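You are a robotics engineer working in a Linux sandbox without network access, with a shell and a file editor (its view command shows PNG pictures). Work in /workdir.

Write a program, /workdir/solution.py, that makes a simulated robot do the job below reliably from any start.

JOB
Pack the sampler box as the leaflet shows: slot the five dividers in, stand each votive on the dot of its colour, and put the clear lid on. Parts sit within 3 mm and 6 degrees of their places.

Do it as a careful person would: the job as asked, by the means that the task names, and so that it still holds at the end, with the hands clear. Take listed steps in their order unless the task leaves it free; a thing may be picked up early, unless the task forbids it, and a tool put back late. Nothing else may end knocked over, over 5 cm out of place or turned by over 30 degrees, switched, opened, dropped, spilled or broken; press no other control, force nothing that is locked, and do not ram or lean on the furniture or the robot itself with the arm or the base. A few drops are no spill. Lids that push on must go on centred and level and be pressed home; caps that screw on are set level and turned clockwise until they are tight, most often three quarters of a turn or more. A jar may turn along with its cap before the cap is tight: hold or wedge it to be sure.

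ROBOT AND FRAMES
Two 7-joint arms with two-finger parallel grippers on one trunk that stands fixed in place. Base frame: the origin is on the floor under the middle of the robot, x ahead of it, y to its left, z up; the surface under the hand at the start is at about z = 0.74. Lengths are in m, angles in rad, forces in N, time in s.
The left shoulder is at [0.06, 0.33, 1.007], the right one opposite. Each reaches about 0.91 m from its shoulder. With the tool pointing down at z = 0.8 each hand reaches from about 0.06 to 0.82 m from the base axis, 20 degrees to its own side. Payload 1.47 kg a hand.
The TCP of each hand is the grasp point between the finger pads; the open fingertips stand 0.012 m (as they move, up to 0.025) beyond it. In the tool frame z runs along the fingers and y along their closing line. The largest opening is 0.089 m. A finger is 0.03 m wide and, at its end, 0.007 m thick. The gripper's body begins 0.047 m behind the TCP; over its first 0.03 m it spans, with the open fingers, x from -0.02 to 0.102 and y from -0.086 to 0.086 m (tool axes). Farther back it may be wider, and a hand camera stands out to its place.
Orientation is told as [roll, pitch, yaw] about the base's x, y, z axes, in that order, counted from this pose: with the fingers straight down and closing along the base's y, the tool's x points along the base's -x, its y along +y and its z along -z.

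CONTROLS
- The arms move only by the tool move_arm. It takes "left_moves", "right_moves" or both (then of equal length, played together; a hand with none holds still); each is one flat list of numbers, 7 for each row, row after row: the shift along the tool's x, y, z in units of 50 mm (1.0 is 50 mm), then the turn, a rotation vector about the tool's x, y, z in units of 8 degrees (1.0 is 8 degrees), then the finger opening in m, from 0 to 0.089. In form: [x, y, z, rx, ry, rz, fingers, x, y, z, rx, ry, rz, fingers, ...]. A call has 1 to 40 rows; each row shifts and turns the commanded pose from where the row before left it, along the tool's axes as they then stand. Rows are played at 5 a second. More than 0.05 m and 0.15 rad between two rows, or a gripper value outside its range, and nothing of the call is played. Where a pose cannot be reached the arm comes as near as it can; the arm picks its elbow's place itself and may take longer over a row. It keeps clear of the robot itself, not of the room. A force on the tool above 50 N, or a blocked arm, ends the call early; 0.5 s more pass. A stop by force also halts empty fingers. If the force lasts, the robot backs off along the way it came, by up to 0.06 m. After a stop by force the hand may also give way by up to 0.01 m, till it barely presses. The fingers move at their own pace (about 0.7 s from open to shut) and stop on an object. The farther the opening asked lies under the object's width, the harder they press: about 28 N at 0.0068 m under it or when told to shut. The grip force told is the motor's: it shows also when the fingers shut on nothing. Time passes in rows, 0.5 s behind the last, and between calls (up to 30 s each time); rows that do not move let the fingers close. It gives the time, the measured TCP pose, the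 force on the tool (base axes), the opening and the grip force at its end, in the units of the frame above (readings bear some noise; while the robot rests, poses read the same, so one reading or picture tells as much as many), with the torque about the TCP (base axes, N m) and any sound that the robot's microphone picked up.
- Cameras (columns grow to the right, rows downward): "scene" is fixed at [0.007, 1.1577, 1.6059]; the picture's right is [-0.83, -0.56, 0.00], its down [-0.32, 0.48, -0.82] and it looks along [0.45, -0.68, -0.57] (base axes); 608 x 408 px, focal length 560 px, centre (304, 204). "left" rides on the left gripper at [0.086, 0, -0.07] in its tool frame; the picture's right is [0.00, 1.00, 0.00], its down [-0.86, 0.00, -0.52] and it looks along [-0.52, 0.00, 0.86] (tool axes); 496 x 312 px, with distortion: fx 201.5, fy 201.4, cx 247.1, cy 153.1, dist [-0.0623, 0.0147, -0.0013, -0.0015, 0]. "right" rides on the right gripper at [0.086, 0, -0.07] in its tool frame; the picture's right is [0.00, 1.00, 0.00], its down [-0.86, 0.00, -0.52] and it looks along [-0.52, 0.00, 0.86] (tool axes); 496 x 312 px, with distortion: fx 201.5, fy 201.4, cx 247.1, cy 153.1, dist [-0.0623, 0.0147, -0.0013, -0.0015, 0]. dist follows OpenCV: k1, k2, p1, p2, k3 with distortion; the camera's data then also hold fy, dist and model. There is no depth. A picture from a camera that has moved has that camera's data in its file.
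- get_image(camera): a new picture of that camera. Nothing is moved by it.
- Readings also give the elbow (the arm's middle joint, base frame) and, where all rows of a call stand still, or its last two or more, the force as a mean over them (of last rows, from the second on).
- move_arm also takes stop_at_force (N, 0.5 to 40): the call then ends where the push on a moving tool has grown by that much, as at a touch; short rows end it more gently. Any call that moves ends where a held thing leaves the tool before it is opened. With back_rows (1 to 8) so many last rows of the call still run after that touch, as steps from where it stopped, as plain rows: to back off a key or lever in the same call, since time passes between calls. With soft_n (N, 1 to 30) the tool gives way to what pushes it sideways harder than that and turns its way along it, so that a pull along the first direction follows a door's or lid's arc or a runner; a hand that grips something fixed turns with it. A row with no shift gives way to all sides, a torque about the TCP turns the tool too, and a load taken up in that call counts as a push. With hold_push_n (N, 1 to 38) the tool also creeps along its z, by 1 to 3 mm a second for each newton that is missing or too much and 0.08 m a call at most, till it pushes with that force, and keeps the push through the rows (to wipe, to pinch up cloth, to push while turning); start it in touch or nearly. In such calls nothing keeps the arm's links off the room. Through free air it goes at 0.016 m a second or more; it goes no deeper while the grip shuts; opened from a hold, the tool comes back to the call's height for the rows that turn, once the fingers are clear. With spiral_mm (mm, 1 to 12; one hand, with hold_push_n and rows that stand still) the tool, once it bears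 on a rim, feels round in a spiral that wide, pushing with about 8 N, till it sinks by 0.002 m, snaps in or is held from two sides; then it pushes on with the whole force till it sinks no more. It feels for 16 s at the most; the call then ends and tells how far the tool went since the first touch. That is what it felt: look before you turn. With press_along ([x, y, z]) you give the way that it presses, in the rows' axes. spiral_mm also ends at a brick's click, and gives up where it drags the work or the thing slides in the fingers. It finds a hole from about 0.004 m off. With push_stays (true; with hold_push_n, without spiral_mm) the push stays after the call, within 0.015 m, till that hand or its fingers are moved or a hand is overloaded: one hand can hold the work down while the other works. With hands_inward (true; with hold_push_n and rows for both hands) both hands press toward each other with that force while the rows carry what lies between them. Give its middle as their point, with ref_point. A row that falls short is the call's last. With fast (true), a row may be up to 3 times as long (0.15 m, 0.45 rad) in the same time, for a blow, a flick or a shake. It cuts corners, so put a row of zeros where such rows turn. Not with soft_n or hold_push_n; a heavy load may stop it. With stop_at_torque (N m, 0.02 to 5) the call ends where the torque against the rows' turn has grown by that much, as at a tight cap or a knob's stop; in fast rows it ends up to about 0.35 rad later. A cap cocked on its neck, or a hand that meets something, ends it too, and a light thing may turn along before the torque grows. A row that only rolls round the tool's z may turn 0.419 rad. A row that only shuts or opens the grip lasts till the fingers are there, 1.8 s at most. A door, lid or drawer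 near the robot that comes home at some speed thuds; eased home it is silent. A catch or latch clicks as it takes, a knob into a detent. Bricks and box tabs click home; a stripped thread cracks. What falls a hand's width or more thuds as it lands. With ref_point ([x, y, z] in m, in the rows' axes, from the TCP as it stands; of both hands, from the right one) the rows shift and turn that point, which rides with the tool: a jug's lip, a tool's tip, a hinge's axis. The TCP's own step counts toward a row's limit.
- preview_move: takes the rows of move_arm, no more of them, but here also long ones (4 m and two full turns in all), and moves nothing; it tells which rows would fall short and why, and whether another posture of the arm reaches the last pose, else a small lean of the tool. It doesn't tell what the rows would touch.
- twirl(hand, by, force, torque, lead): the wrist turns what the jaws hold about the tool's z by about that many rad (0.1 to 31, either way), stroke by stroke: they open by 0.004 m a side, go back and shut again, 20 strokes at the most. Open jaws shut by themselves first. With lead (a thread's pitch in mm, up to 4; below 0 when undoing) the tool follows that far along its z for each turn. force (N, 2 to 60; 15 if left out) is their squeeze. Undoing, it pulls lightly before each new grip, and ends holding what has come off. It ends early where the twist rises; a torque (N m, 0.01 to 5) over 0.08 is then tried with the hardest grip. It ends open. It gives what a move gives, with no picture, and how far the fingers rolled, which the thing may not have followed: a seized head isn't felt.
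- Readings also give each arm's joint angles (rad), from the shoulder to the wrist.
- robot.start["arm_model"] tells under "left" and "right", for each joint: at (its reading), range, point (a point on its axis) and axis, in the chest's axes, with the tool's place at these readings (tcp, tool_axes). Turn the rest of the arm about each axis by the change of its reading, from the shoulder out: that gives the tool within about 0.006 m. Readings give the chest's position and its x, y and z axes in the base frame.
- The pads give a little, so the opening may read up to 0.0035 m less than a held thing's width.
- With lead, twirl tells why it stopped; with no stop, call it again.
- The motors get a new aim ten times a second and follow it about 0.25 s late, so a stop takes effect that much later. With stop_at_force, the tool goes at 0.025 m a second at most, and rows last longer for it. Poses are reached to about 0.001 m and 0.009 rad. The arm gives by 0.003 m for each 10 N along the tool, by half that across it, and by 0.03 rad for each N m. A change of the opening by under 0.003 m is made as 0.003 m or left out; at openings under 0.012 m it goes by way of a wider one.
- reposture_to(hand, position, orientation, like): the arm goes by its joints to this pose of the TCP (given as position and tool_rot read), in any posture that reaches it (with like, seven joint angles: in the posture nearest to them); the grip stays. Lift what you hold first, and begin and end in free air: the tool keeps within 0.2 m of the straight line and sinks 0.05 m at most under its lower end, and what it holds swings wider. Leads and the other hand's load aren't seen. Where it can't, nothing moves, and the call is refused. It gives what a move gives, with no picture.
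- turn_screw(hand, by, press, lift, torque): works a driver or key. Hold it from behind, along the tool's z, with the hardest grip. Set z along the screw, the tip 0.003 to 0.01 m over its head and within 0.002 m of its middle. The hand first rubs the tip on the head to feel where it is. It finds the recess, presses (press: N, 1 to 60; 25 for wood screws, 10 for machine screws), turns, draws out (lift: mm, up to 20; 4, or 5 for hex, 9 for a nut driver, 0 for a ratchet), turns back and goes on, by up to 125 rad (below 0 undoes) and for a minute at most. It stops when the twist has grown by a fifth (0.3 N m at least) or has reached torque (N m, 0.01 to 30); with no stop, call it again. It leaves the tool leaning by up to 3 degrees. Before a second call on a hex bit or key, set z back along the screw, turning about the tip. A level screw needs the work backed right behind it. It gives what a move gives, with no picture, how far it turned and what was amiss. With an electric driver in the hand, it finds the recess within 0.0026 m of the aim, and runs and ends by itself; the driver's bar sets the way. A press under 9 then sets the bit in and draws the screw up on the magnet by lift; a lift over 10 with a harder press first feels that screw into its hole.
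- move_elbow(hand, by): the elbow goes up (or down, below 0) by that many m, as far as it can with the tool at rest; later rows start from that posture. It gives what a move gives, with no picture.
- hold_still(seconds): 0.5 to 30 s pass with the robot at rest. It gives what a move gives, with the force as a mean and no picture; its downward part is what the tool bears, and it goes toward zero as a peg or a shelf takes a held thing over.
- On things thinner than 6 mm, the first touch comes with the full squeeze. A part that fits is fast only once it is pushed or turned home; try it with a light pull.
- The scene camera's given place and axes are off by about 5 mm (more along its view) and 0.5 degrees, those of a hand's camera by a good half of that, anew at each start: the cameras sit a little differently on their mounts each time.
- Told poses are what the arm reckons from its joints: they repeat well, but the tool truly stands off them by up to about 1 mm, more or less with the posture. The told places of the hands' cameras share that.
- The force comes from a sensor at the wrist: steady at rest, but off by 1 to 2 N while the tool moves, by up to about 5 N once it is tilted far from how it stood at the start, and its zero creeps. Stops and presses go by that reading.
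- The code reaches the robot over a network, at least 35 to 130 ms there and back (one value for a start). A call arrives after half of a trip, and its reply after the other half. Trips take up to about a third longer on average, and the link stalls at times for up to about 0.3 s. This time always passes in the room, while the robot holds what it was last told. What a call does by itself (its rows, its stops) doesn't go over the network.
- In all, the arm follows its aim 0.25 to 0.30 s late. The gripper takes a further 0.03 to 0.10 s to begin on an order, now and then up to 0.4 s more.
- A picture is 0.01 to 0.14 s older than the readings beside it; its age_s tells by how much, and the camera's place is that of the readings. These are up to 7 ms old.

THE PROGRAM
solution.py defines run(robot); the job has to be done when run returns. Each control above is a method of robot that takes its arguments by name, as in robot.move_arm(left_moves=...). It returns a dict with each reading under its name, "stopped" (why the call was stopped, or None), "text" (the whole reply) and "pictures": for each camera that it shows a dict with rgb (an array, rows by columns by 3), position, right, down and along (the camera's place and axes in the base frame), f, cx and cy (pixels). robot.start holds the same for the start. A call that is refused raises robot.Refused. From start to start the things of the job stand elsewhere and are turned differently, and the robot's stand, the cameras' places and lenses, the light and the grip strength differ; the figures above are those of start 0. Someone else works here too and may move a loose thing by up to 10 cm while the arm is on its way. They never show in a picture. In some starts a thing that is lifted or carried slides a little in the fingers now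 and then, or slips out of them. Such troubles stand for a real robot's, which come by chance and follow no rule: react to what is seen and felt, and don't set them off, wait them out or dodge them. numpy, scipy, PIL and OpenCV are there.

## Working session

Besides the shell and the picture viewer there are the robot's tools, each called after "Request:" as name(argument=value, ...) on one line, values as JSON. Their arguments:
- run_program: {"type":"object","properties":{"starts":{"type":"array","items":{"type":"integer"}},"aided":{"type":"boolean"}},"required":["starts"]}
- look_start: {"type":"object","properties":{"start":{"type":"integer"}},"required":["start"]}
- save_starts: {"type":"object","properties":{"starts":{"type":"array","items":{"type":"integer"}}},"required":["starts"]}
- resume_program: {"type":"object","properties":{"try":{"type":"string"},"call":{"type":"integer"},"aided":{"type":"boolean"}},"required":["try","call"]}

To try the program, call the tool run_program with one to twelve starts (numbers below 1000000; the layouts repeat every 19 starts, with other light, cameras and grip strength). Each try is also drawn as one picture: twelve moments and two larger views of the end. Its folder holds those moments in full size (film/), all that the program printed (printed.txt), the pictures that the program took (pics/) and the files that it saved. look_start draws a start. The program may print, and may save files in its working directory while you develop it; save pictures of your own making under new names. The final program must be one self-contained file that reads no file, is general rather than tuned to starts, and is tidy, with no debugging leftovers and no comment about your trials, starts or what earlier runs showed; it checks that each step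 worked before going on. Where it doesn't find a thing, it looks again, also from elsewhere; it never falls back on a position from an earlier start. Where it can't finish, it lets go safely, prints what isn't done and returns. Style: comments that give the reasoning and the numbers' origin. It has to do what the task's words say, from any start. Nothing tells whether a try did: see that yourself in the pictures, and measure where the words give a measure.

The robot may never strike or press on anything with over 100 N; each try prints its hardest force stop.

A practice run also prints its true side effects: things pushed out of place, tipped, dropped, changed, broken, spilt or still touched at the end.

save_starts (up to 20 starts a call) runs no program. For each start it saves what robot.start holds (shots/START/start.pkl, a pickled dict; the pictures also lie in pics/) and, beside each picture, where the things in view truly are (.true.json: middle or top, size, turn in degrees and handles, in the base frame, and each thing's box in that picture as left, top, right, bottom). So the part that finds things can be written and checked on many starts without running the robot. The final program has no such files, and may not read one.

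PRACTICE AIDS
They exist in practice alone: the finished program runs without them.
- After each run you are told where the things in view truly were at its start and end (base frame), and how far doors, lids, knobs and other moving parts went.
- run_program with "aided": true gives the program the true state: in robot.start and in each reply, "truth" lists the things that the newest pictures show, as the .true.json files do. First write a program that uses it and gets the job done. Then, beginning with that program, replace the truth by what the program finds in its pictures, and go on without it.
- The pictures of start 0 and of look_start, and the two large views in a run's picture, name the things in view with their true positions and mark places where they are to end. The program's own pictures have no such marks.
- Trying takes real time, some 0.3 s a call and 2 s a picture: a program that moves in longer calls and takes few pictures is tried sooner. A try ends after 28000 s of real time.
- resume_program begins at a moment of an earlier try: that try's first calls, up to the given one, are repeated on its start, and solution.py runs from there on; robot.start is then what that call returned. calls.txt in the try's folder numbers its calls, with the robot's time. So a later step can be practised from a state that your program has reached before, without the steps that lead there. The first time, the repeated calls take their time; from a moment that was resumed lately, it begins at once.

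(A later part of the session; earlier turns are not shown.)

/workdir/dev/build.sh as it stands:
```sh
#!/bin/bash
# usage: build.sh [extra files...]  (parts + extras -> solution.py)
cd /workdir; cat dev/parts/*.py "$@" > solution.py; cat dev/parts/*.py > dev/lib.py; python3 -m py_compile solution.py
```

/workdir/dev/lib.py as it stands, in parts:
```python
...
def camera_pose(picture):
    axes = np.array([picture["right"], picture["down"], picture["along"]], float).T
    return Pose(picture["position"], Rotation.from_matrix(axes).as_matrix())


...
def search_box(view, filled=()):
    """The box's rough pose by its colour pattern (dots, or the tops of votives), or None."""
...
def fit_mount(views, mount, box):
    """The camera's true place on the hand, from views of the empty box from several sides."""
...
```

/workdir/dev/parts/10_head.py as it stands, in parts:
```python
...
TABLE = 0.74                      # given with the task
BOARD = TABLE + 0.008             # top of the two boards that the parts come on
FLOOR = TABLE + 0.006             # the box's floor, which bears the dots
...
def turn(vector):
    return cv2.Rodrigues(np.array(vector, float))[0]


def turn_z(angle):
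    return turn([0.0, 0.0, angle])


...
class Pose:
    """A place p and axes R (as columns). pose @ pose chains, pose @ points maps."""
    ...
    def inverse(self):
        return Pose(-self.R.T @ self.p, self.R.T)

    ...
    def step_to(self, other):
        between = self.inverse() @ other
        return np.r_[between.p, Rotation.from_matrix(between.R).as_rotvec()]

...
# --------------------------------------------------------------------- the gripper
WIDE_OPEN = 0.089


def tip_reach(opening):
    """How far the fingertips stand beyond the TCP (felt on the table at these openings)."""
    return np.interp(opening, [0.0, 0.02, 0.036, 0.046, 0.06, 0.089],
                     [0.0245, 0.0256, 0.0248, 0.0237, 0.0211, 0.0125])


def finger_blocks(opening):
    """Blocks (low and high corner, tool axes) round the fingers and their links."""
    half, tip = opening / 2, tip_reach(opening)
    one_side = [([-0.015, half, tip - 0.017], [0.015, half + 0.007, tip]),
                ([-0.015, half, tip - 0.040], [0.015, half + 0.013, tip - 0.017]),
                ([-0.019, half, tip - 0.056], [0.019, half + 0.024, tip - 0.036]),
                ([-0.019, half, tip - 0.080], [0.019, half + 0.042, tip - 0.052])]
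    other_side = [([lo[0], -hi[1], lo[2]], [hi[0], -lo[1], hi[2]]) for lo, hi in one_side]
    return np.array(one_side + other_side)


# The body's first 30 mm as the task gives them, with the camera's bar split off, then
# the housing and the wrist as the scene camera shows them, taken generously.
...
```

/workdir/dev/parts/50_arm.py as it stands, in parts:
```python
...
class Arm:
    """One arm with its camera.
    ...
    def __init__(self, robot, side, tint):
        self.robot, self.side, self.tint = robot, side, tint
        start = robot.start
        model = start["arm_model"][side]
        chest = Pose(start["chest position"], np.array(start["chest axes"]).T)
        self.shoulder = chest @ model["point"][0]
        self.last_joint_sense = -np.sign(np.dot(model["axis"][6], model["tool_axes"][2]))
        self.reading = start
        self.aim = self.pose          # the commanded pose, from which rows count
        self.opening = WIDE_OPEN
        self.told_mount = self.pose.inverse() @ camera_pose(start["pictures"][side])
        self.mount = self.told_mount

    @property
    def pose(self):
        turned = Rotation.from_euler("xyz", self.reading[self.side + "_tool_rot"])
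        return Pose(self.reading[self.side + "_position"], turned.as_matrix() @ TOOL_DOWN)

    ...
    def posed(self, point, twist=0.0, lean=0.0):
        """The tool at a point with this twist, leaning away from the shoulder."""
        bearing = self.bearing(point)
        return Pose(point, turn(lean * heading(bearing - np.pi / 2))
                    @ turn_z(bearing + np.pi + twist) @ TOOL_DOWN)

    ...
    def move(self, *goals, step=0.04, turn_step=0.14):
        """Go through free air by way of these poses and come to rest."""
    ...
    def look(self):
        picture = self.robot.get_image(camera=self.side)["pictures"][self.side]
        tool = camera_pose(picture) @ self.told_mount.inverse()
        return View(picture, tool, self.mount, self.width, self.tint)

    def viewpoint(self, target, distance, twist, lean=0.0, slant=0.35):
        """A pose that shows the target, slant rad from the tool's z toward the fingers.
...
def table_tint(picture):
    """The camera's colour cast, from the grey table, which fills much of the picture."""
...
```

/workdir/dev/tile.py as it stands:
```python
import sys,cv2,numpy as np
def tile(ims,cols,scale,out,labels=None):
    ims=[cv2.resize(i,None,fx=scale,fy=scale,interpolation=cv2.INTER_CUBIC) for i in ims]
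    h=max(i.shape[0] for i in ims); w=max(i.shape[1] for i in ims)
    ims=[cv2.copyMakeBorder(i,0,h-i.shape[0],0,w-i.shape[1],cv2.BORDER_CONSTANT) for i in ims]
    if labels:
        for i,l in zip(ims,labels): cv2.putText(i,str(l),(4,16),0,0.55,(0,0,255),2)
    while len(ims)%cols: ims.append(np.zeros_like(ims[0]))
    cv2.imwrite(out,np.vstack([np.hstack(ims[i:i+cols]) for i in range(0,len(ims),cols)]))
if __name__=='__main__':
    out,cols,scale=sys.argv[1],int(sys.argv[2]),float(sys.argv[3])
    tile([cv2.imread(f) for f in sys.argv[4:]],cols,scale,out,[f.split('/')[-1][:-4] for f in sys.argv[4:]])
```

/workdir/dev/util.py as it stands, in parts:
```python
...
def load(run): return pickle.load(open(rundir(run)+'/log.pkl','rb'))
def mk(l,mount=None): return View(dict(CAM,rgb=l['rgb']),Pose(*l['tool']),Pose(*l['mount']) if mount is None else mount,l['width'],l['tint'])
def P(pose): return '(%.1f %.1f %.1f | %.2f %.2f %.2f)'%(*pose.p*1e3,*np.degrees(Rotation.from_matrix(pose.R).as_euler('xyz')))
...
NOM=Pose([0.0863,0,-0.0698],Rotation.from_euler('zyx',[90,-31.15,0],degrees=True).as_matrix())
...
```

```bash
cd /workdir; python3 - <<'E'
import re
p='dev/parts/10_head.py'; s=open(p).read()
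old=s[s.index('def finger_blocks'):s.index('    other_side')]
new='''def finger_blocks(opening):
    """Blocks (low and high corner, tool axes) round the fingers and their links.

    Felt against the table's edge: a finger is 7 mm thick for its last 6 mm only, then
    14 mm, and 40 mm above the tip its link runs outward at 45 degrees.
    """
    half, tip = opening / 2, tip_reach(opening)
    one_side = [([-0.015, half, tip - 0.006], [0.015, half + 0.007, tip]),
                ([-0.015, half, tip - 0.040], [0.015, half + 0.0142, tip - 0.006]),
                ([-0.016, half, tip - 0.050], [0.016, half + 0.024, tip - 0.040]),
                ([-0.019, half, tip - 0.080], [0.019, half + 0.042, tip - 0.050])]
'''
s=s.replace(old,new)
s=s.replace('''WIDE_OPEN = 0.089
''','''WIDE_OPEN = 0.089
# Where a hand's camera is told to sit: the task's figures, with the further digit that
# the pictures' data give. Its true place is measured at the start.
TOLD_MOUNT = Pose([0.0863, 0.0, -0.0698], turn([0.0, np.radians(-31.15), 0.0]) @ turn_z(np.pi / 2))
''')
open(p,'w').write(s)
p='dev/parts/50_arm.py'; s=open(p).read()
s=s.replace('''        self.told_mount = self.pose.inverse() @ camera_pose(start["pictures"][side])
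        self.mount = self.told_mount
''','''        self.mount = TOLD_MOUNT
''').replace("self.told_mount.inverse()","TOLD_MOUNT.inverse()")
open(p,'w').write(s)
E
cat > dev/dbg.py <<'E'


# ---- DEBUG
import pickle as _pk, time as _time, builtins as _bi
_LOG=[]
_OUT=open('dbg.txt','w')
def D(*a): _bi.print(*a,file=_OUT,flush=True)
def print(*a): D('PRINT',*a); _bi.print(*a)
_LAST={}
class _Spy:
    def __init__(s,r): s._r=r
    def __getattr__(s,n): return getattr(s._r,n)
    def get_image(s,**k):
        r=s._r.get_image(**k); _LAST['r']=r; return r
_look=Arm.look
def _dlook(self,*a,**k):
    v=_look(self,*a,**k)
    import inspect
    tag='/'.join(f.function for f in inspect.stack()[1:4])
    pic=_LAST['r']['pictures'][self.side]
    _LOG.append(dict(tag=tag,side=self.side,rgb=v.rgb.astype(np.uint8),cam={k:pic[k] for k in ('f','fy','cx','cy','dist') if k in pic},tool=(v.tool.p,v.tool.R),mount=(self.mount.p,self.mount.R),width=self.width,tint=self.tint,t=self.reading['time_s'],truth=_LAST['r'].get('truth')))
    D('  [pic %d %s %s t=%.0f cpu=%.0f]'%(len(_LOG)-1,self.side,tag,self.reading['time_s'],_time.process_time()))
    return v
Arm.look=_dlook
_play=Arm.play
def _dplay(self,poses,**o):
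    s=_play(self,poses,**o); r=self.reading
    m=poses[-1].step_to(self.pose)
    D('  mv %s n=%d t=%.1f p=%s miss=%s %s F=%s w=%.4f/%.0f el=%s q=%s %s %s'%(self.side[0],len(poses),r['time_s'],np.round(self.pose.p*1e3,1).tolist(),np.round(m[:3]*1e3,1).tolist(),np.round(np.degrees(m[3:]),1).tolist(),r[self.side+'_force'],self.width,r[self.side+'_grip_force'],np.round(r[self.side+'_elbow'],2).tolist(),np.round(r[self.side+'_joint angles'],1).tolist(),(s or '')[:150],[l for l in r['text'].split('\n') if 'sound' in l or 'heard' in l] or ''))
    return s
Arm.play=_dplay
def P(pose): return '(%.1f %.1f %.1f | %.2f %.2f %.2f)'%(*pose.p*1e3,*np.degrees(Rotation.from_matrix(pose.R).as_euler('xyz')))
def F(fit): return 'sup %.2f n %d doubt %s'%(fit.support,fit.count,np.round(fit.doubt*1e3,2).tolist())
_run=run
def run(robot):
    t=_time.process_time()
    try: _run(_Spy(robot))
    finally:
        _pk.dump(_LOG,open('log.pkl','wb')); D('cpu',_time.process_time()-t)
E
sed -i "s/View(dict(CAM,rgb=l\['rgb'\])/View(dict(l.get('cam',CAM),rgb=l['rgb'])/" dev/util.py
cat > dev/exp3.py <<'E'
def run(robot):
    L,A=[Arm(robot,s,table_tint(robot.start['pictures'][s])) for s in ('left','right')]
    A.move(A.posed([0.30,-0.36,1.02],0.8,0))
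    for t,d,tw in [((0.62,0.40),0.38,-1.57),((0.62,0.33),0.36,0.0),((0.62,0.22),0.38,1.57)]:
        L.move(L.viewpoint(np.array([*t,TABLE]),d,tw)); L.look()
    L.move(L.viewpoint(np.array([0.58,0.0,FLOOR]),0.33,1.57,0.2))
    views=[L.look()]; box=search_box(views[0]); D(P(box))
    for tw,d in [(0.7,0.26),(-0.7,0.2),(-1.9,0.24)]:
        L.move(L.viewpoint(box@[0,0,FLOOR],d,tw)); views.append(L.look())
    L.mount,box,fit=fit_mount(views,L.mount,box); D('mount',np.round(fit.x[3:]*1e3,2),P(box),F(fit))
    L.move(L.posed([0.30,0.45,1.02],-0.8,0))
    views=[]
    for tw,d in [(2.0,0.22),(0.7,0.26),(-0.7,0.2),(-1.9,0.24)]:
        A.move(A.viewpoint(box@[0,0,FLOOR],d,tw)); views.append(A.look())
    A.mount,box,fit=fit_mount(views,A.mount,box); D('mount',np.round(fit.x[3:]*1e3,2),P(box),F(fit))
    near=box.p+[0.05,-0.27,BOARD]
    A.move(A.viewpoint(near,0.32,-np.pi/2)); A.look()
    near=box.p+[0.18,-0.27,BOARD]
    A.move(A.viewpoint(near,0.27,0)); A.look()
    A.move(A.viewpoint(near,0.27,np.pi/2)); A.look()
E
dev/build.sh dev/exp3.py dev/dbg.py; cd dev; python3 -c "
from util import *
print(P(NOM),P(TOLD_MOUNT))
import pickle
for n in range(19):
    s=pickle.load(open(f'/workdir/shots/{n}/start.pkl','rb'))
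    for side in ('left','right'):
        A=Arm(type('R',(),{'start':s})(),side,np.ones(3)); pic=s['pictures'][side]
        st=TOLD_MOUNT.step_to(A.pose.inverse()@camera_pose(pic))
        print(n,side[0],np.round(st*1e3,1),pic['f'],np.round(A.shoulder,3),np.round(A.pose.p,2), end=' | ')
    print()
"
```

```text
(86.3 0.0 -69.8 | -31.15 0.00 90.00) (86.3 0.0 -69.8 | -31.15 0.00 90.00)
0 l [-0.1 -0.4 -0.  -0.5 -1.3  0.1] 201.5 [0.06  0.33  1.007] [0.36 0.29 1.09] | 0 r [ 0.6  0.1 -0.2  0.4  0.  -0.1] 201.5 [ 0.06  -0.33   1.007] [0.46 0.01 1.03] | 
1 l [ 0.9  0.4  0.3  0.7  1.2 -1.1] 201.5 [0.06  0.33  1.007] [0.42 0.2  1.03] | 1 r [-0.2  0.6  0.5  0.7  2.1  0.2] 201.5 [ 0.06  -0.33   1.007] [ 0.48 -0.13  1.03] | 
2 l [-0.   0.3  0.4  1.9 -2.   0.6] 201.5 [0.06  0.33  1.007] [0.41 0.21 1.09] | 2 r [-0.5 -0.2 -0.1  2.6 -1.   0.3] 201.5 [ 0.06  -0.33   1.007] [ 0.45 -0.12  1.05] | 
3 l [ 0.3 -0.4 -0.3 -0.6  0.8  0.2] 201.5 [0.06  0.33  1.007] [0.45 0.21 1.01] | 3 r [ 0.2  0.4  0.   0.4  3.2 -0.5] 201.5 [ 0.06  -0.33   1.007] [ 0.45 -0.13  1.01] | 
4 l [ 0.3  0.4  0.3  2.1  0.1 -0.7] 201.5 [0.06  0.33  1.007] [0.45 0.3  1.  ] | 4 r [-0.   0.   0.1  1.6 -0.   0.6] 201.5 [ 0.06  -0.33   1.007] [ 0.46 -0.03  0.99] | 
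5 l [-0.5  0.4  0.6 -0.3  0.1 -0.5] 201.5 [0.06  0.33  1.007] [0.41 0.41 1.02] | 5 r [-0.2 -0.1 -0.3  0.3  1.  -1.5] 201.5 [ 0.06  -0.33   1.007] [ 0.39 -0.03  1.07] | 
6 l [-0.6 -0.3 -0.2 -2.   2.4 -1.1] 201.5 [0.06  0.33  1.007] [0.48 0.39 1.04] | 6 r [ 0.1 -0.2 -0.4 -1.3  0.5 -0.7] 201.5 [ 0.06  -0.33   1.007] [ 0.46 -0.05  0.99] | 
7 l [-0.3 -0.6  0.  -0.3 -0.5 -1.5] 201.5 [0.06  0.33  1.007] [0.4  0.23 1.07] | 7 r [ 0.2  0.  -0.2 -0.6 -0.9 -0.2] 201.5 [ 0.06  -0.33   1.007] [ 0.45 -0.11  0.99] | 
8 l [ 0.7 -0.3  0.1  2.  -0.9  0.3] 201.5 [0.06  0.33  1.007] [0.56 0.34 1.  ] | 8 r [ 0.5  0.3  0.4  1.8 -0.5  1.8] 201.5 [ 0.06  -0.33   1.007] [ 0.43 -0.17  1.06] | 
9 l [ 0.4 -0.3 -0.2  1.2  0.2  0.8] 201.5 [0.06  0.33  1.007] [0.48 0.23 1.  ] | 9 r [ 0.3  0.3  0.3  1.6 -0.1  1.1] 201.5 [ 0.06  -0.33   1.007] [ 0.45 -0.12  1.04] | 
10 l [-0.3  0.4  0.3 -0.5 -0.6 -0.5] 201.5 [0.06  0.33  1.007] [0.43 0.17 1.02] | 10 r [-0.6 -0.3 -0.2 -1.3  0.6 -0.6] 201.5 [ 0.06  -0.33   1.007] [ 0.44 -0.14  1.06] | 
11 l [-0.3 -0.2 -0.2  1.   0.8 -0.4] 201.5 [0.06  0.33  1.007] [0.41 0.21 1.05] | 11 r [ 0.5  0.2  0.   0.8 -0.7 -0.1] 201.5 [ 0.06  -0.33   1.007] [ 0.44 -0.13  1.06] | 
12 l [-0.6 -0.8 -0.4 -1.4 -1.  -0.2] 201.5 [0.06  0.33  1.007] [0.58 0.27 0.98] | 12 r [ 0.6 -0.1  0.  -1.  -1.6 -1.2] 201.5 [ 0.06  -0.33   1.007] [ 0.43 -0.16  1.03] | 
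13 l [ 0.7 -0.1 -0.1  0.9  1.4  0.4] 201.5 [0.06  0.33  1.007] [0.46 0.31 0.99] | 13 r [ 0.2  0.2  0.2 -0.3  1.6  2.6] 201.5 [ 0.06  -0.33   1.007] [ 0.46 -0.02  1.02] | 
14 l [-0.5 -0.  -0.1 -0.5 -0.6  0.6] 201.5 [0.06  0.33  1.007] [0.45 0.24 1.  ] | 14 r [-0.2 -0.6 -0.2 -0.1 -0.2 -0.5] 201.5 [ 0.06  -0.33   1.007] [ 0.46 -0.19  1.01] | 
15 l [ 0.4 -0.3 -0.1  0.   1.   0.8] 201.5 [0.06  0.33  1.007] [0.44 0.16 1.01] | 15 r [ 0.5  0.1  0.4 -0.2  1.1  0.2] 201.5 [ 0.06  -0.33   1.007] [ 0.43 -0.18  1.05] | 
16 l [-0.  -0.4 -0.3 -1.6 -0.3  0.6] 201.5 [0.06  0.33  1.007] [0.42 0.2  1.09] | 16 r [ 0.2  0.1  0.2 -1.   0.3 -0.8] 201.5 [ 0.06  -0.33   1.007] [ 0.57 -0.22  0.99] | 
17 l [ 0.5 -0.  -0.1  1.1 -0.6 -0.2] 201.5 [0.06  0.33  1.007] [0.33 0.62 1.01] | 17 r [ 0.2  0.3  0.1  0.8 -1.2  0.6] 201.5 [ 0.06  -0.33   1.007] [ 0.38 -0.11  1.07] | 
18 l [ 0.3 -0.7 -0.4 -0.5  0.5 -0.7] 201.5 [0.06  0.33  1.007] [0.45 0.24 0.99] | 18 r [ 0.4 -0.1  0.1 -0.4 -0.2 -1. ] 201.5 [ 0.06  -0.33   1.007] [ 0.36 -0.59  1.  ] | 
```

Request:
run_program(starts=[0,1,2], aided=true)

```text
start 0: the program ran to its end; ended at 53 s after 30 calls; force stops 0; side effects: none; picture: runs/009_start0/film.png
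truly, at the start (base frame, m): sampler box middle [0.575, 0.094, 0.757], turned -83.0 degrees; long divider middle [0.619, -0.173, 0.762], turned -90.0 degrees; long divider middle [0.588, -0.173, 0.762], turned -90.0 degrees; short divider middle [0.557, -0.173, 0.762], turned -90.0 degrees; short divider middle [0.526, -0.173, 0.762], turned -90.0 degrees; short divider middle [0.495, -0.173, 0.762], turned -90.0 degrees; votive middle [0.577, 0.42, 0.773], turned -90.0 degrees; votive middle [0.644, 0.286, 0.773], turned -90.0 degrees; votive middle [0.51, 0.353, 0.773], turned -90.0 degrees; votive middle [0.644, 0.42, 0.773], turned -90.0 degrees; votive middle [0.742, 0.265, 0.773], turned -10.0 degrees; votive middle [0.577, 0.353, 0.773], turned -90.0 degrees; votive middle [0.806, 0.451, 0.765], turned 96.0 degrees; votive middle [0.51, 0.286, 0.773], turned -90.0 degrees; votive middle [0.644, 0.353, 0.773], turned -90.0 degrees; votive middle [0.51, 0.42, 0.773], turned -90.0 degrees
truly, at the end (base frame, m): sampler box middle [0.575, 0.094, 0.757], turned -83.0 degrees; long divider middle [0.619, -0.173, 0.762], turned -90.0 degrees; long divider middle [0.588, -0.173, 0.762], turned -90.0 degrees; short divider middle [0.557, -0.173, 0.762], turned -90.0 degrees; short divider middle [0.526, -0.173, 0.762], turned -90.0 degrees; short divider middle [0.495, -0.173, 0.762], turned -90.0 degrees; votive middle [0.577, 0.42, 0.773], turned -90.0 degrees; votive middle [0.644, 0.286, 0.773], turned -90.0 degrees; votive middle [0.51, 0.353, 0.773], turned -90.0 degrees; votive middle [0.644, 0.42, 0.773], turned -90.0 degrees; votive middle [0.742, 0.265, 0.773], turned -10.0 degrees; votive middle [0.577, 0.353, 0.773], turned -90.0 degrees; votive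 middle [0.806, 0.451, 0.765], turned 96.0 degrees; votive middle [0.51, 0.286, 0.773], turned -90.0 degrees; votive middle [0.644, 0.353, 0.773], turned -90.0 degrees; votive middle [0.51, 0.42, 0.773], turned -90.0 degrees

start 1: the program ran to its end; ended at 54 s after 30 calls; force stops 0; side effects: none; picture: runs/009_start1/film.png
truly, at the start (base frame, m): sampler box middle [0.512, -0.029, 0.757], turned -89.0 degrees; long divider middle [0.62, -0.321, 0.762], turned -92.0 degrees; long divider middle [0.589, -0.32, 0.762], turned -92.0 degrees; short divider middle [0.558, -0.319, 0.762], turned -92.0 degrees; short divider middle [0.527, -0.318, 0.762], turned -92.0 degrees; short divider middle [0.496, -0.317, 0.762], turned -92.0 degrees; votive middle [0.576, 0.27, 0.773], turned -90.0 degrees; votive middle [0.643, 0.136, 0.773], turned -90.0 degrees; votive middle [0.509, 0.203, 0.773], turned -90.0 degrees; votive middle [0.643, 0.27, 0.773], turned -90.0 degrees; votive middle [0.728, 0.161, 0.773], turned 20.0 degrees; votive middle [0.576, 0.203, 0.773], turned -90.0 degrees; votive middle [0.704, 0.367, 0.765], turned -161.0 degrees; votive middle [0.509, 0.136, 0.773], turned -90.0 degrees; votive middle [0.643, 0.203, 0.773], turned -90.0 degrees; votive middle [0.509, 0.27, 0.773], turned -90.0 degrees
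truly, at the end (base frame, m): sampler box middle [0.512, -0.029, 0.757], turned -89.0 degrees; long divider middle [0.62, -0.321, 0.762], turned -92.0 degrees; long divider middle [0.589, -0.32, 0.762], turned -92.0 degrees; short divider middle [0.558, -0.319, 0.762], turned -92.0 degrees; short divider middle [0.527, -0.318, 0.762], turned -92.0 degrees; short divider middle [0.496, -0.317, 0.762], turned -92.0 degrees; votive middle [0.576, 0.27, 0.773], turned -90.0 degrees; votive middle [0.643, 0.136, 0.773], turned -90.0 degrees; votive middle [0.509, 0.203, 0.773], turned -90.0 degrees; votive middle [0.643, 0.27, 0.773], turned -90.0 degrees; votive middle [0.728, 0.161, 0.773], turned 20.0 degrees; votive middle [0.576, 0.203, 0.773], turned -90.0 degrees; votive middle [0.704, 0.367, 0.765], turned -161.0 degrees; votive middle [0.509, 0.136, 0.773], turned -90.0 degrees; votive middle [0.643, 0.203, 0.773], turned -90.0 degrees; votive middle [0.509, 0.27, 0.773], turned -90.0 degrees

start 2: the program ran to its end; ended at 56 s after 30 calls; force stops 0; side effects: none; picture: runs/009_start2/film.png
truly, at the start (base frame, m): sampler box middle [0.586, -0.048, 0.757], turned 175.0 degrees; long divider middle [0.669, -0.323, 0.762], turned -90.0 degrees; long divider middle [0.638, -0.323, 0.762], turned -90.0 degrees; short divider middle [0.607, -0.323, 0.762], turned -90.0 degrees; short divider middle [0.576, -0.323, 0.762], turned -90.0 degrees; short divider middle [0.545, -0.323, 0.762], turned -90.0 degrees; votive middle [0.627, 0.27, 0.773], turned -90.0 degrees; votive middle [0.819, 0.199, 0.769], turned -85.0 degrees; votive middle [0.56, 0.203, 0.773], turned -90.0 degrees; votive middle [0.694, 0.27, 0.773], turned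 -90.0 degrees; votive middle [0.776, 0.125, 0.773], turned 42.0 degrees; votive middle [0.627, 0.203, 0.773], turned -90.0 degrees; votive middle [0.779, 0.263, 0.773], turned 100.0 degrees; votive middle [0.56, 0.136, 0.773], turned -90.0 degrees; votive middle [0.694, 0.203, 0.773], turned -90.0 degrees; votive middle [0.56, 0.27, 0.773], turned -90.0 degrees
truly, at the end (base frame, m): sampler box middle [0.586, -0.048, 0.757], turned 175.0 degrees; long divider middle [0.669, -0.323, 0.762], turned -90.0 degrees; long divider middle [0.638, -0.323, 0.762], turned -90.0 degrees; short divider middle [0.607, -0.323, 0.762], turned -90.0 degrees; short divider middle [0.576, -0.323, 0.762], turned -90.0 degrees; short divider middle [0.545, -0.323, 0.762], turned -90.0 degrees; votive middle [0.627, 0.27, 0.773], turned -90.0 degrees; votive middle [0.819, 0.199, 0.769], turned -85.0 degrees; votive middle [0.56, 0.203, 0.773], turned -90.0 degrees; votive middle [0.694, 0.27, 0.773], turned -90.0 degrees; votive middle [0.776, 0.125, 0.773], turned 42.0 degrees; votive middle [0.627, 0.203, 0.773], turned -90.0 degrees; votive middle [0.779, 0.263, 0.773], turned 100.0 degrees; votive middle [0.56, 0.136, 0.773], turned -90.0 degrees; votive middle [0.694, 0.203, 0.773], turned -90.0 degrees; votive middle [0.56, 0.27, 0.773], turned -90.0 degrees
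```

```bash
cd /workdir; ls runs; grep -h -E "mount|fell|stopped" runs/0{09,10,11}*/dbg.txt | cut -c1-250
```

```text
002_start7
003_start1
004_start0
005_start0
006_start0
007_start0
008_start0
009_start0
009_start1
009_start2
mount [-1.15 -0.65  2.63 -4.17  1.76  1.67] (573.6 93.2 0.0 | 0.00 0.00 96.34) sup 0.99 n 1220 doubt [0.03, 0.02, 0.88, 0.19, 0.15, 0.05, 0.6, 0.82, 0.69]
mount [ 0.75 -0.48 -1.86 -2.88  4.88  0.53] (574.5 94.9 0.0 | 0.00 0.00 96.70) sup 0.98 n 1253 doubt [0.02, 0.02, 2.81, 0.22, 0.14, 0.05, 0.57, 1.29, 2.55]
mount [ 3.29 -4.04 -7.21 -6.81 -0.15 -0.53] (514.3 -27.2 0.0 | 0.00 0.00 91.15) sup 0.93 n 1214 doubt [0.03, 0.03, 1.03, 0.16, 0.14, 0.05, 0.52, 0.55, 1.02]
mount [-1.26 -2.29  5.08 -9.48  2.97 -4.88] (513.0 -28.4 0.0 | 0.00 0.00 91.45) sup 0.97 n 1238 doubt [0.02, 0.02, 2.78, 0.21, 0.13, 0.04, 0.56, 1.28, 2.52]
mount [ 0.44  0.71 -0.65  0.7  -5.39 -1.17] (586.0 -47.7 0.0 | 0.00 0.00 175.19) sup 0.98 n 1272 doubt [0.03, 0.03, 1.28, 0.13, 0.13, 0.05, 0.5, 0.5, 1.26]
mount [-0.01 -3.49 -1.18  1.3   0.89  0.73] (584.8 -48.2 0.0 | 0.00 0.00 175.16) sup 0.97 n 1247 doubt [0.02, 0.02, 3.0, 0.2, 0.14, 0.04, 0.57, 1.24, 2.73]grep: runs/010*/dbg.txt: No such file or directory
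grep: runs/011*/dbg.txt: No such file or directory
```

Request:
run_program(starts=[3,4,5,6,7,8,9,10], aided=true)

```text
start 3: the program ran to its end; ended at 54 s after 30 calls; force stops 0; side effects: none; picture: runs/010_start3/film.png
truly, at the start (base frame, m): sampler box middle [0.525, -0.091, 0.757], turned -88.0 degrees; long divider middle [0.619, -0.373, 0.762], turned -90.0 degrees; long divider middle [0.588, -0.373, 0.762], turned -90.0 degrees; short divider middle [0.557, -0.373, 0.762], turned -90.0 degrees; short divider middle [0.526, -0.373, 0.762], turned -90.0 degrees; short divider middle [0.495, -0.373, 0.762], turned -90.0 degrees; votive middle [0.577, 0.22, 0.773], turned -90.0 degrees; votive middle [0.648, 0.066, 0.773], turned -55.0 degrees; votive middle [0.51, 0.153, 0.773], turned -90.0 degrees; votive middle [0.644, 0.22, 0.773], turned -90.0 degrees; votive middle [0.711, 0.086, 0.773], turned -90.0 degrees; votive middle [0.577, 0.153, 0.773], turned -90.0 degrees; votive middle [0.585, 0.333, 0.765], turned 142.0 degrees; votive middle [0.51, 0.086, 0.773], turned -90.0 degrees; votive middle [0.644, 0.153, 0.773], turned -90.0 degrees; votive middle [0.51, 0.22, 0.773], turned -90.0 degrees
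truly, at the end (base frame, m): sampler box middle [0.525, -0.091, 0.757], turned -88.0 degrees; long divider middle [0.619, -0.373, 0.762], turned -90.0 degrees; long divider middle [0.588, -0.373, 0.762], turned -90.0 degrees; short divider middle [0.557, -0.373, 0.762], turned -90.0 degrees; short divider middle [0.526, -0.373, 0.762], turned -90.0 degrees; short divider middle [0.495, -0.373, 0.762], turned -90.0 degrees; votive middle [0.577, 0.22, 0.773], turned -90.0 degrees; votive middle [0.648, 0.066, 0.773], turned -55.0 degrees; votive middle [0.51, 0.153, 0.773], turned -90.0 degrees; votive middle [0.644, 0.22, 0.773], turned -90.0 degrees; votive middle [0.711, 0.086, 0.773], turned -90.0 degrees; votive middle [0.577, 0.153, 0.773], turned -90.0 degrees; votive middle [0.585, 0.333, 0.765], turned 142.0 degrees; votive middle [0.51, 0.086, 0.773], turned -90.0 degrees; votive middle [0.644, 0.153, 0.773], turned -90.0 degrees; votive middle [0.51, 0.22, 0.773], turned -90.0 degrees

start 4: the program ran to its end; ended at 55 s after 30 calls; force stops 0; side effects: none; picture: runs/010_start4/film.png
truly, at the start (base frame, m): sampler box middle [0.551, 0.057, 0.757], turned 3.0 degrees; long divider middle [0.669, -0.223, 0.762], turned -90.0 degrees; long divider middle [0.638, -0.223, 0.762], turned -90.0 degrees; short divider middle [0.607, -0.223, 0.762], turned -90.0 degrees; short divider middle [0.576, -0.223, 0.762], turned -90.0 degrees; short divider middle [0.545, -0.223, 0.762], turned -90.0 degrees; votive middle [0.627, 0.37, 0.773], turned -90.0 degrees; votive middle [0.694, 0.236, 0.773], turned -90.0 degrees; votive middle [0.56, 0.303, 0.773], turned -90.0 degrees; votive middle [0.694, 0.37, 0.773], turned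 -90.0 degrees; votive middle [0.782, 0.27, 0.773], turned 168.0 degrees; votive middle [0.627, 0.303, 0.773], turned -90.0 degrees; votive middle [0.78, 0.35, 0.773], turned 105.0 degrees; votive middle [0.56, 0.236, 0.773], turned -90.0 degrees; votive middle [0.694, 0.303, 0.773], turned -90.0 degrees; votive middle [0.56, 0.37, 0.773], turned -90.0 degrees
truly, at the end (base frame, m): sampler box middle [0.551, 0.057, 0.757], turned 3.0 degrees; long divider middle [0.669, -0.223, 0.762], turned -90.0 degrees; long divider middle [0.638, -0.223, 0.762], turned -90.0 degrees; short divider middle [0.607, -0.223, 0.762], turned -90.0 degrees; short divider middle [0.576, -0.223, 0.762], turned -90.0 degrees; short divider middle [0.545, -0.223, 0.762], turned -90.0 degrees; votive middle [0.627, 0.37, 0.773], turned -90.0 degrees; votive middle [0.694, 0.236, 0.773], turned -90.0 degrees; votive middle [0.56, 0.303, 0.773], turned -90.0 degrees; votive middle [0.694, 0.37, 0.773], turned -90.0 degrees; votive middle [0.782, 0.27, 0.773], turned 168.0 degrees; votive middle [0.627, 0.303, 0.773], turned -90.0 degrees; votive middle [0.78, 0.35, 0.773], turned 105.0 degrees; votive middle [0.56, 0.236, 0.773], turned -90.0 degrees; votive middle [0.694, 0.303, 0.773], turned -90.0 degrees; votive middle [0.56, 0.37, 0.773], turned -90.0 degrees

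start 5: the program ran to its end; ended at 60 s after 30 calls; force stops 0; side effects: none; picture: runs/010_start5/film.png
truly, at the start (base frame, m): sampler box middle [0.546, 0.109, 0.757], turned 94.0 degrees; long divider middle [0.669, -0.173, 0.762], turned -90.0 degrees; long divider middle [0.638, -0.173, 0.762], turned -90.0 degrees; short divider middle [0.607, -0.173, 0.762], turned -90.0 degrees; short divider middle [0.576, -0.173, 0.762], turned -90.0 degrees; short divider middle [0.545, -0.173, 0.762], turned -90.0 degrees; votive middle [0.626, 0.42, 0.773], turned -90.0 degrees; votive middle [0.693, 0.286, 0.773], turned -90.0 degrees; votive middle [0.559, 0.353, 0.773], turned -90.0 degrees; votive middle [0.693, 0.42, 0.773], turned -90.0 degrees; votive middle [0.818, 0.275, 0.768], turned 21.0 degrees; votive middle [0.626, 0.353, 0.773], turned -90.0 degrees; votive middle [0.78, 0.526, 0.765], turned 152.0 degrees; votive middle [0.559, 0.286, 0.773], turned -90.0 degrees; votive middle [0.693, 0.353, 0.773], turned -90.0 degrees; votive middle [0.559, 0.42, 0.773], turned -90.0 degrees
truly, at the end (base frame, m): sampler box middle [0.546, 0.109, 0.757], turned 94.0 degrees; long divider middle [0.669, -0.173, 0.762], turned -90.0 degrees; long divider middle [0.638, -0.173, 0.762], turned -90.0 degrees; short divider middle [0.607, -0.173, 0.762], turned -90.0 degrees; short divider middle [0.576, -0.173, 0.762], turned -90.0 degrees; short divider middle [0.545, -0.173, 0.762], turned -90.0 degrees; votive middle [0.626, 0.42, 0.773], turned -90.0 degrees; votive middle [0.693, 0.286, 0.773], turned -90.0 degrees; votive middle [0.559, 0.353, 0.773], turned -90.0 degrees; votive middle [0.693, 0.42, 0.773], turned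 -90.0 degrees; votive middle [0.818, 0.275, 0.768], turned 21.0 degrees; votive middle [0.626, 0.353, 0.773], turned -90.0 degrees; votive middle [0.78, 0.526, 0.765], turned 152.0 degrees; votive middle [0.559, 0.286, 0.773], turned -90.0 degrees; votive middle [0.693, 0.353, 0.773], turned -90.0 degrees; votive middle [0.559, 0.42, 0.773], turned -90.0 degrees

start 6: the program ran to its end; ended at 59 s after 30 calls; force stops 0; side effects: none; picture: runs/010_start6/film.png
truly, at the start (base frame, m): sampler box middle [0.626, 0.035, 0.757], turned -94.0 degrees; long divider middle [0.67, -0.228, 0.762], turned -90.0 degrees; long divider middle [0.639, -0.228, 0.762], turned -90.0 degrees; short divider middle [0.608, -0.228, 0.762], turned -90.0 degrees; short divider middle [0.577, -0.228, 0.762], turned -90.0 degrees; short divider middle [0.546, -0.227, 0.762], turned -90.0 degrees; votive middle [0.626, 0.37, 0.773], turned -90.0 degrees; votive middle [0.693, 0.236, 0.773], turned -90.0 degrees; votive middle [0.559, 0.303, 0.773], turned -90.0 degrees; votive middle [0.693, 0.37, 0.773], turned -90.0 degrees; votive middle [0.779, 0.24, 0.773], turned -116.0 degrees; votive middle [0.626, 0.303, 0.773], turned -90.0 degrees; votive middle [0.817, 0.474, 0.765], turned 143.0 degrees; votive middle [0.559, 0.236, 0.773], turned -90.0 degrees; votive middle [0.693, 0.303, 0.773], turned -90.0 degrees; votive middle [0.559, 0.37, 0.773], turned -90.0 degrees
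truly, at the end (base frame, m): sampler box middle [0.626, 0.035, 0.757], turned -94.0 degrees; long divider middle [0.67, -0.228, 0.762], turned -90.0 degrees; long divider middle [0.639, -0.228, 0.762], turned -90.0 degrees; short divider middle [0.608, -0.228, 0.762], turned -90.0 degrees; short divider middle [0.577, -0.228, 0.762], turned -90.0 degrees; short divider middle [0.546, -0.227, 0.762], turned -90.0 degrees; votive middle [0.626, 0.37, 0.773], turned -90.0 degrees; votive middle [0.693, 0.236, 0.773], turned -90.0 degrees; votive middle [0.559, 0.303, 0.773], turned -90.0 degrees; votive middle [0.693, 0.37, 0.773], turned -90.0 degrees; votive middle [0.779, 0.24, 0.773], turned -116.0 degrees; votive middle [0.626, 0.303, 0.773], turned -90.0 degrees; votive middle [0.817, 0.474, 0.765], turned 143.0 degrees; votive middle [0.559, 0.236, 0.773], turned -90.0 degrees; votive middle [0.693, 0.303, 0.773], turned -90.0 degrees; votive middle [0.559, 0.37, 0.773], turned -90.0 degrees

start 7: the program ran to its end; ended at 54 s after 30 calls; force stops 0; side effects: none; picture: runs/010_start7/film.png
truly, at the start (base frame, m): sampler box middle [0.584, 0.034, 0.757], turned -176.0 degrees; long divider middle [0.669, -0.223, 0.762], turned -90.0 degrees; long divider middle [0.638, -0.223, 0.762], turned -90.0 degrees; short divider middle [0.607, -0.223, 0.762], turned -90.0 degrees; short divider middle [0.576, -0.223, 0.762], turned -90.0 degrees; short divider middle [0.545, -0.223, 0.762], turned -90.0 degrees; votive middle [0.626, 0.37, 0.773], turned -90.0 degrees; votive middle [0.693, 0.236, 0.773], turned -90.0 degrees; votive middle [0.559, 0.303, 0.773], turned -90.0 degrees; votive middle [0.693, 0.37, 0.773],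 turned -90.0 degrees; votive middle [0.818, 0.232, 0.769], turned 0.0 degrees; votive middle [0.626, 0.303, 0.773], turned -90.0 degrees; votive middle [0.793, 0.327, 0.773], turned 38.0 degrees; votive middle [0.559, 0.236, 0.773], turned -90.0 degrees; votive middle [0.693, 0.303, 0.773], turned -90.0 degrees; votive middle [0.559, 0.37, 0.773], turned -90.0 degrees
truly, at the end (base frame, m): sampler box middle [0.584, 0.034, 0.757], turned -176.0 degrees; long divider middle [0.669, -0.223, 0.762], turned -90.0 degrees; long divider middle [0.638, -0.223, 0.762], turned -90.0 degrees; short divider middle [0.607, -0.223, 0.762], turned -90.0 degrees; short divider middle [0.576, -0.223, 0.762], turned -90.0 degrees; short divider middle [0.545, -0.223, 0.762], turned -90.0 degrees; votive middle [0.626, 0.37, 0.773], turned -90.0 degrees; votive middle [0.693, 0.236, 0.773], turned -90.0 degrees; votive middle [0.559, 0.303, 0.773], turned -90.0 degrees; votive middle [0.693, 0.37, 0.773], turned -90.0 degrees; votive middle [0.818, 0.232, 0.769], turned 0.0 degrees; votive middle [0.626, 0.303, 0.773], turned -90.0 degrees; votive middle [0.793, 0.327, 0.773], turned 38.0 degrees; votive middle [0.559, 0.236, 0.773], turned -90.0 degrees; votive middle [0.693, 0.303, 0.773], turned -90.0 degrees; votive middle [0.559, 0.37, 0.773], turned -90.0 degrees

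start 8: the program ran to its end; ended at 55 s after 30 calls; force stops 0; side effects: none; picture: runs/010_start8/film.png
truly, at the start (base frame, m): sampler box middle [0.555, -0.045, 0.757], turned -79.0 degrees; long divider middle [0.619, -0.323, 0.762], turned -90.0 degrees; long divider middle [0.588, -0.323, 0.762], turned -90.0 degrees; short divider middle [0.557, -0.323, 0.762], turned -90.0 degrees; short divider middle [0.526, -0.323, 0.762], turned -90.0 degrees; short divider middle [0.495, -0.323, 0.762], turned -90.0 degrees; votive middle [0.576, 0.27, 0.773], turned -90.0 degrees; votive middle [0.646, 0.126, 0.773], turned 96.0 degrees; votive middle [0.509, 0.203, 0.773], turned -90.0 degrees; votive middle [0.643, 0.27, 0.773], turned -90.0 degrees; votive middle [0.71, 0.136, 0.773], turned -90.0 degrees; votive middle [0.576, 0.203, 0.773], turned -90.0 degrees; votive middle [0.74, 0.296, 0.773], turned -81.0 degrees; votive middle [0.509, 0.136, 0.773], turned -90.0 degrees; votive middle [0.643, 0.203, 0.773], turned -90.0 degrees; votive middle [0.509, 0.27, 0.773], turned -90.0 degrees
truly, at the end (base frame, m): sampler box middle [0.555, -0.045, 0.757], turned -79.0 degrees; long divider middle [0.619, -0.323, 0.762], turned -90.0 degrees; long divider middle [0.588, -0.323, 0.762], turned -90.0 degrees; short divider middle [0.557, -0.323, 0.762], turned -90.0 degrees; short divider middle [0.526, -0.323, 0.762], turned -90.0 degrees; short divider middle [0.495, -0.323, 0.762], turned -90.0 degrees; votive middle [0.576, 0.27, 0.773], turned -90.0 degrees; votive middle [0.646, 0.126, 0.773], turned 96.0 degrees; votive middle [0.509, 0.203, 0.773], turned -90.0 degrees; votive middle [0.643, 0.27, 0.773], turned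 -90.0 degrees; votive middle [0.71, 0.136, 0.773], turned -90.0 degrees; votive middle [0.576, 0.203, 0.773], turned -90.0 degrees; votive middle [0.74, 0.296, 0.773], turned -81.0 degrees; votive middle [0.509, 0.136, 0.773], turned -90.0 degrees; votive middle [0.643, 0.203, 0.773], turned -90.0 degrees; votive middle [0.509, 0.27, 0.773], turned -90.0 degrees

start 9: the program crashed; ended at 20 s after 10 calls; force stops 0; side effects: none; picture: runs/010_start9/film.png
truly, at the start (base frame, m): sampler box middle [0.58, -0.055, 0.757], turned 163.0 degrees; long divider middle [0.62, -0.364, 0.762], turned -102.0 degrees; long divider middle [0.589, -0.358, 0.762], turned -102.0 degrees; short divider middle [0.559, -0.351, 0.762], turned -102.0 degrees; short divider middle [0.529, -0.345, 0.762], turned -102.0 degrees; short divider middle [0.498, -0.338, 0.762], turned -102.0 degrees; votive middle [0.577, 0.27, 0.773], turned -90.0 degrees; votive middle [0.697, 0.348, 0.765], turned 74.0 degrees; votive middle [0.51, 0.203, 0.773], turned -90.0 degrees; votive middle [0.644, 0.27, 0.773], turned -90.0 degrees; votive middle [0.711, 0.136, 0.773], turned -90.0 degrees; votive middle [0.577, 0.203, 0.773], turned -90.0 degrees; votive middle [0.858, 0.298, 0.765], turned 168.0 degrees; votive middle [0.51, 0.136, 0.773], turned -90.0 degrees; votive middle [0.644, 0.203, 0.773], turned -90.0 degrees; votive middle [0.51, 0.27, 0.773], turned -90.0 degrees
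truly, at the end (base frame, m): sampler box middle [0.58, -0.055, 0.757], turned 163.0 degrees; long divider middle [0.62, -0.364, 0.762], turned -102.0 degrees; long divider middle [0.589, -0.358, 0.762], turned -102.0 degrees; short divider middle [0.559, -0.351, 0.762], turned -102.0 degrees; short divider middle [0.529, -0.345, 0.762], turned -102.0 degrees; short divider middle [0.498, -0.338, 0.762], turned -102.0 degrees; votive middle [0.577, 0.27, 0.773], turned -90.0 degrees; votive middle [0.697, 0.348, 0.765], turned 74.0 degrees; votive middle [0.51, 0.203, 0.773], turned -90.0 degrees; votive middle [0.644, 0.27, 0.773], turned -90.0 degrees; votive middle [0.711, 0.136, 0.773], turned -90.0 degrees; votive middle [0.577, 0.203, 0.773], turned -90.0 degrees; votive middle [0.858, 0.298, 0.765], turned 168.0 degrees; votive middle [0.51, 0.136, 0.773], turned -90.0 degrees; votive middle [0.644, 0.203, 0.773], turned -90.0 degrees; votive middle [0.51, 0.27, 0.773], turned -90.0 degrees
Traceback (most recent call last):
  File "solution.py", line 699, in run
    try: _run(_Spy(robot))
         ~~~~^^^^^^^^^^^^^
  File "solution.py", line 651, in run
    L.move(L.viewpoint(box@[0,0,FLOOR],d,tw)); views.append(L.look())
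    ~~~~~~^^^^^^^^^^^^^^^^^^^^^^^^^^^^^^^^^^^
  File "solution.py", line 594, in move
    raise Trouble(f"the {self.side} arm: {stopped}")
<run_path>.Trouble: the left arm: fell short

start 10: the program ran to its end; ended at 55 s after 30 calls; force stops 0; side effects: none; picture: runs/010_start10/film.png
truly, at the start (base frame, m): sampler box middle [0.522, -0.132, 0.757], turned 3.0 degrees; long divider middle [0.619, -0.373, 0.762], turned -90.0 degrees; long divider middle [0.588, -0.373, 0.762], turned -90.0 degrees; short divider middle [0.557, -0.373, 0.762], turned -90.0 degrees; short divider middle [0.526, -0.373, 0.762], turned -90.0 degrees; short divider middle [0.495, -0.373, 0.762], turned -90.0 degrees; votive middle [0.576, 0.22, 0.773], turned -90.0 degrees; votive middle [0.643, 0.086, 0.773], turned -90.0 degrees; votive middle [0.509, 0.153, 0.773], turned -90.0 degrees; votive middle [0.643, 0.22, 0.773], turned -90.0 degrees; votive middle [0.701, 0.068, 0.773], turned 90.0 degrees; votive middle [0.576, 0.153, 0.773], turned -90.0 degrees; votive middle [0.87, 0.295, 0.765], turned 122.0 degrees; votive middle [0.509, 0.086, 0.773], turned -90.0 degrees; votive middle [0.643, 0.153, 0.773], turned -90.0 degrees; votive middle [0.509, 0.22, 0.773], turned -90.0 degrees
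truly, at the end (base frame, m): sampler box middle [0.522, -0.132, 0.757], turned 3.0 degrees; long divider middle [0.619, -0.373, 0.762], turned -90.0 degrees; long divider middle [0.588, -0.373, 0.762], turned -90.0 degrees; short divider middle [0.557, -0.373, 0.762], turned -90.0 degrees; short divider middle [0.526, -0.373, 0.762], turned -90.0 degrees; short divider middle [0.495, -0.373, 0.762], turned -90.0 degrees; votive middle [0.576, 0.22, 0.773], turned -90.0 degrees; votive middle [0.643, 0.086, 0.773], turned -90.0 degrees; votive middle [0.509, 0.153, 0.773], turned -90.0 degrees; votive middle [0.643, 0.22, 0.773], turned -90.0 degrees; votive middle [0.701, 0.068, 0.773], turned 90.0 degrees; votive middle [0.576, 0.153, 0.773], turned -90.0 degrees; votive middle [0.87, 0.295, 0.765], turned 122.0 degrees; votive middle [0.509, 0.086, 0.773], turned -90.0 degrees; votive middle [0.643, 0.153, 0.773], turned -90.0 degrees; votive middle [0.509, 0.22, 0.773], turned -90.0 degrees
```

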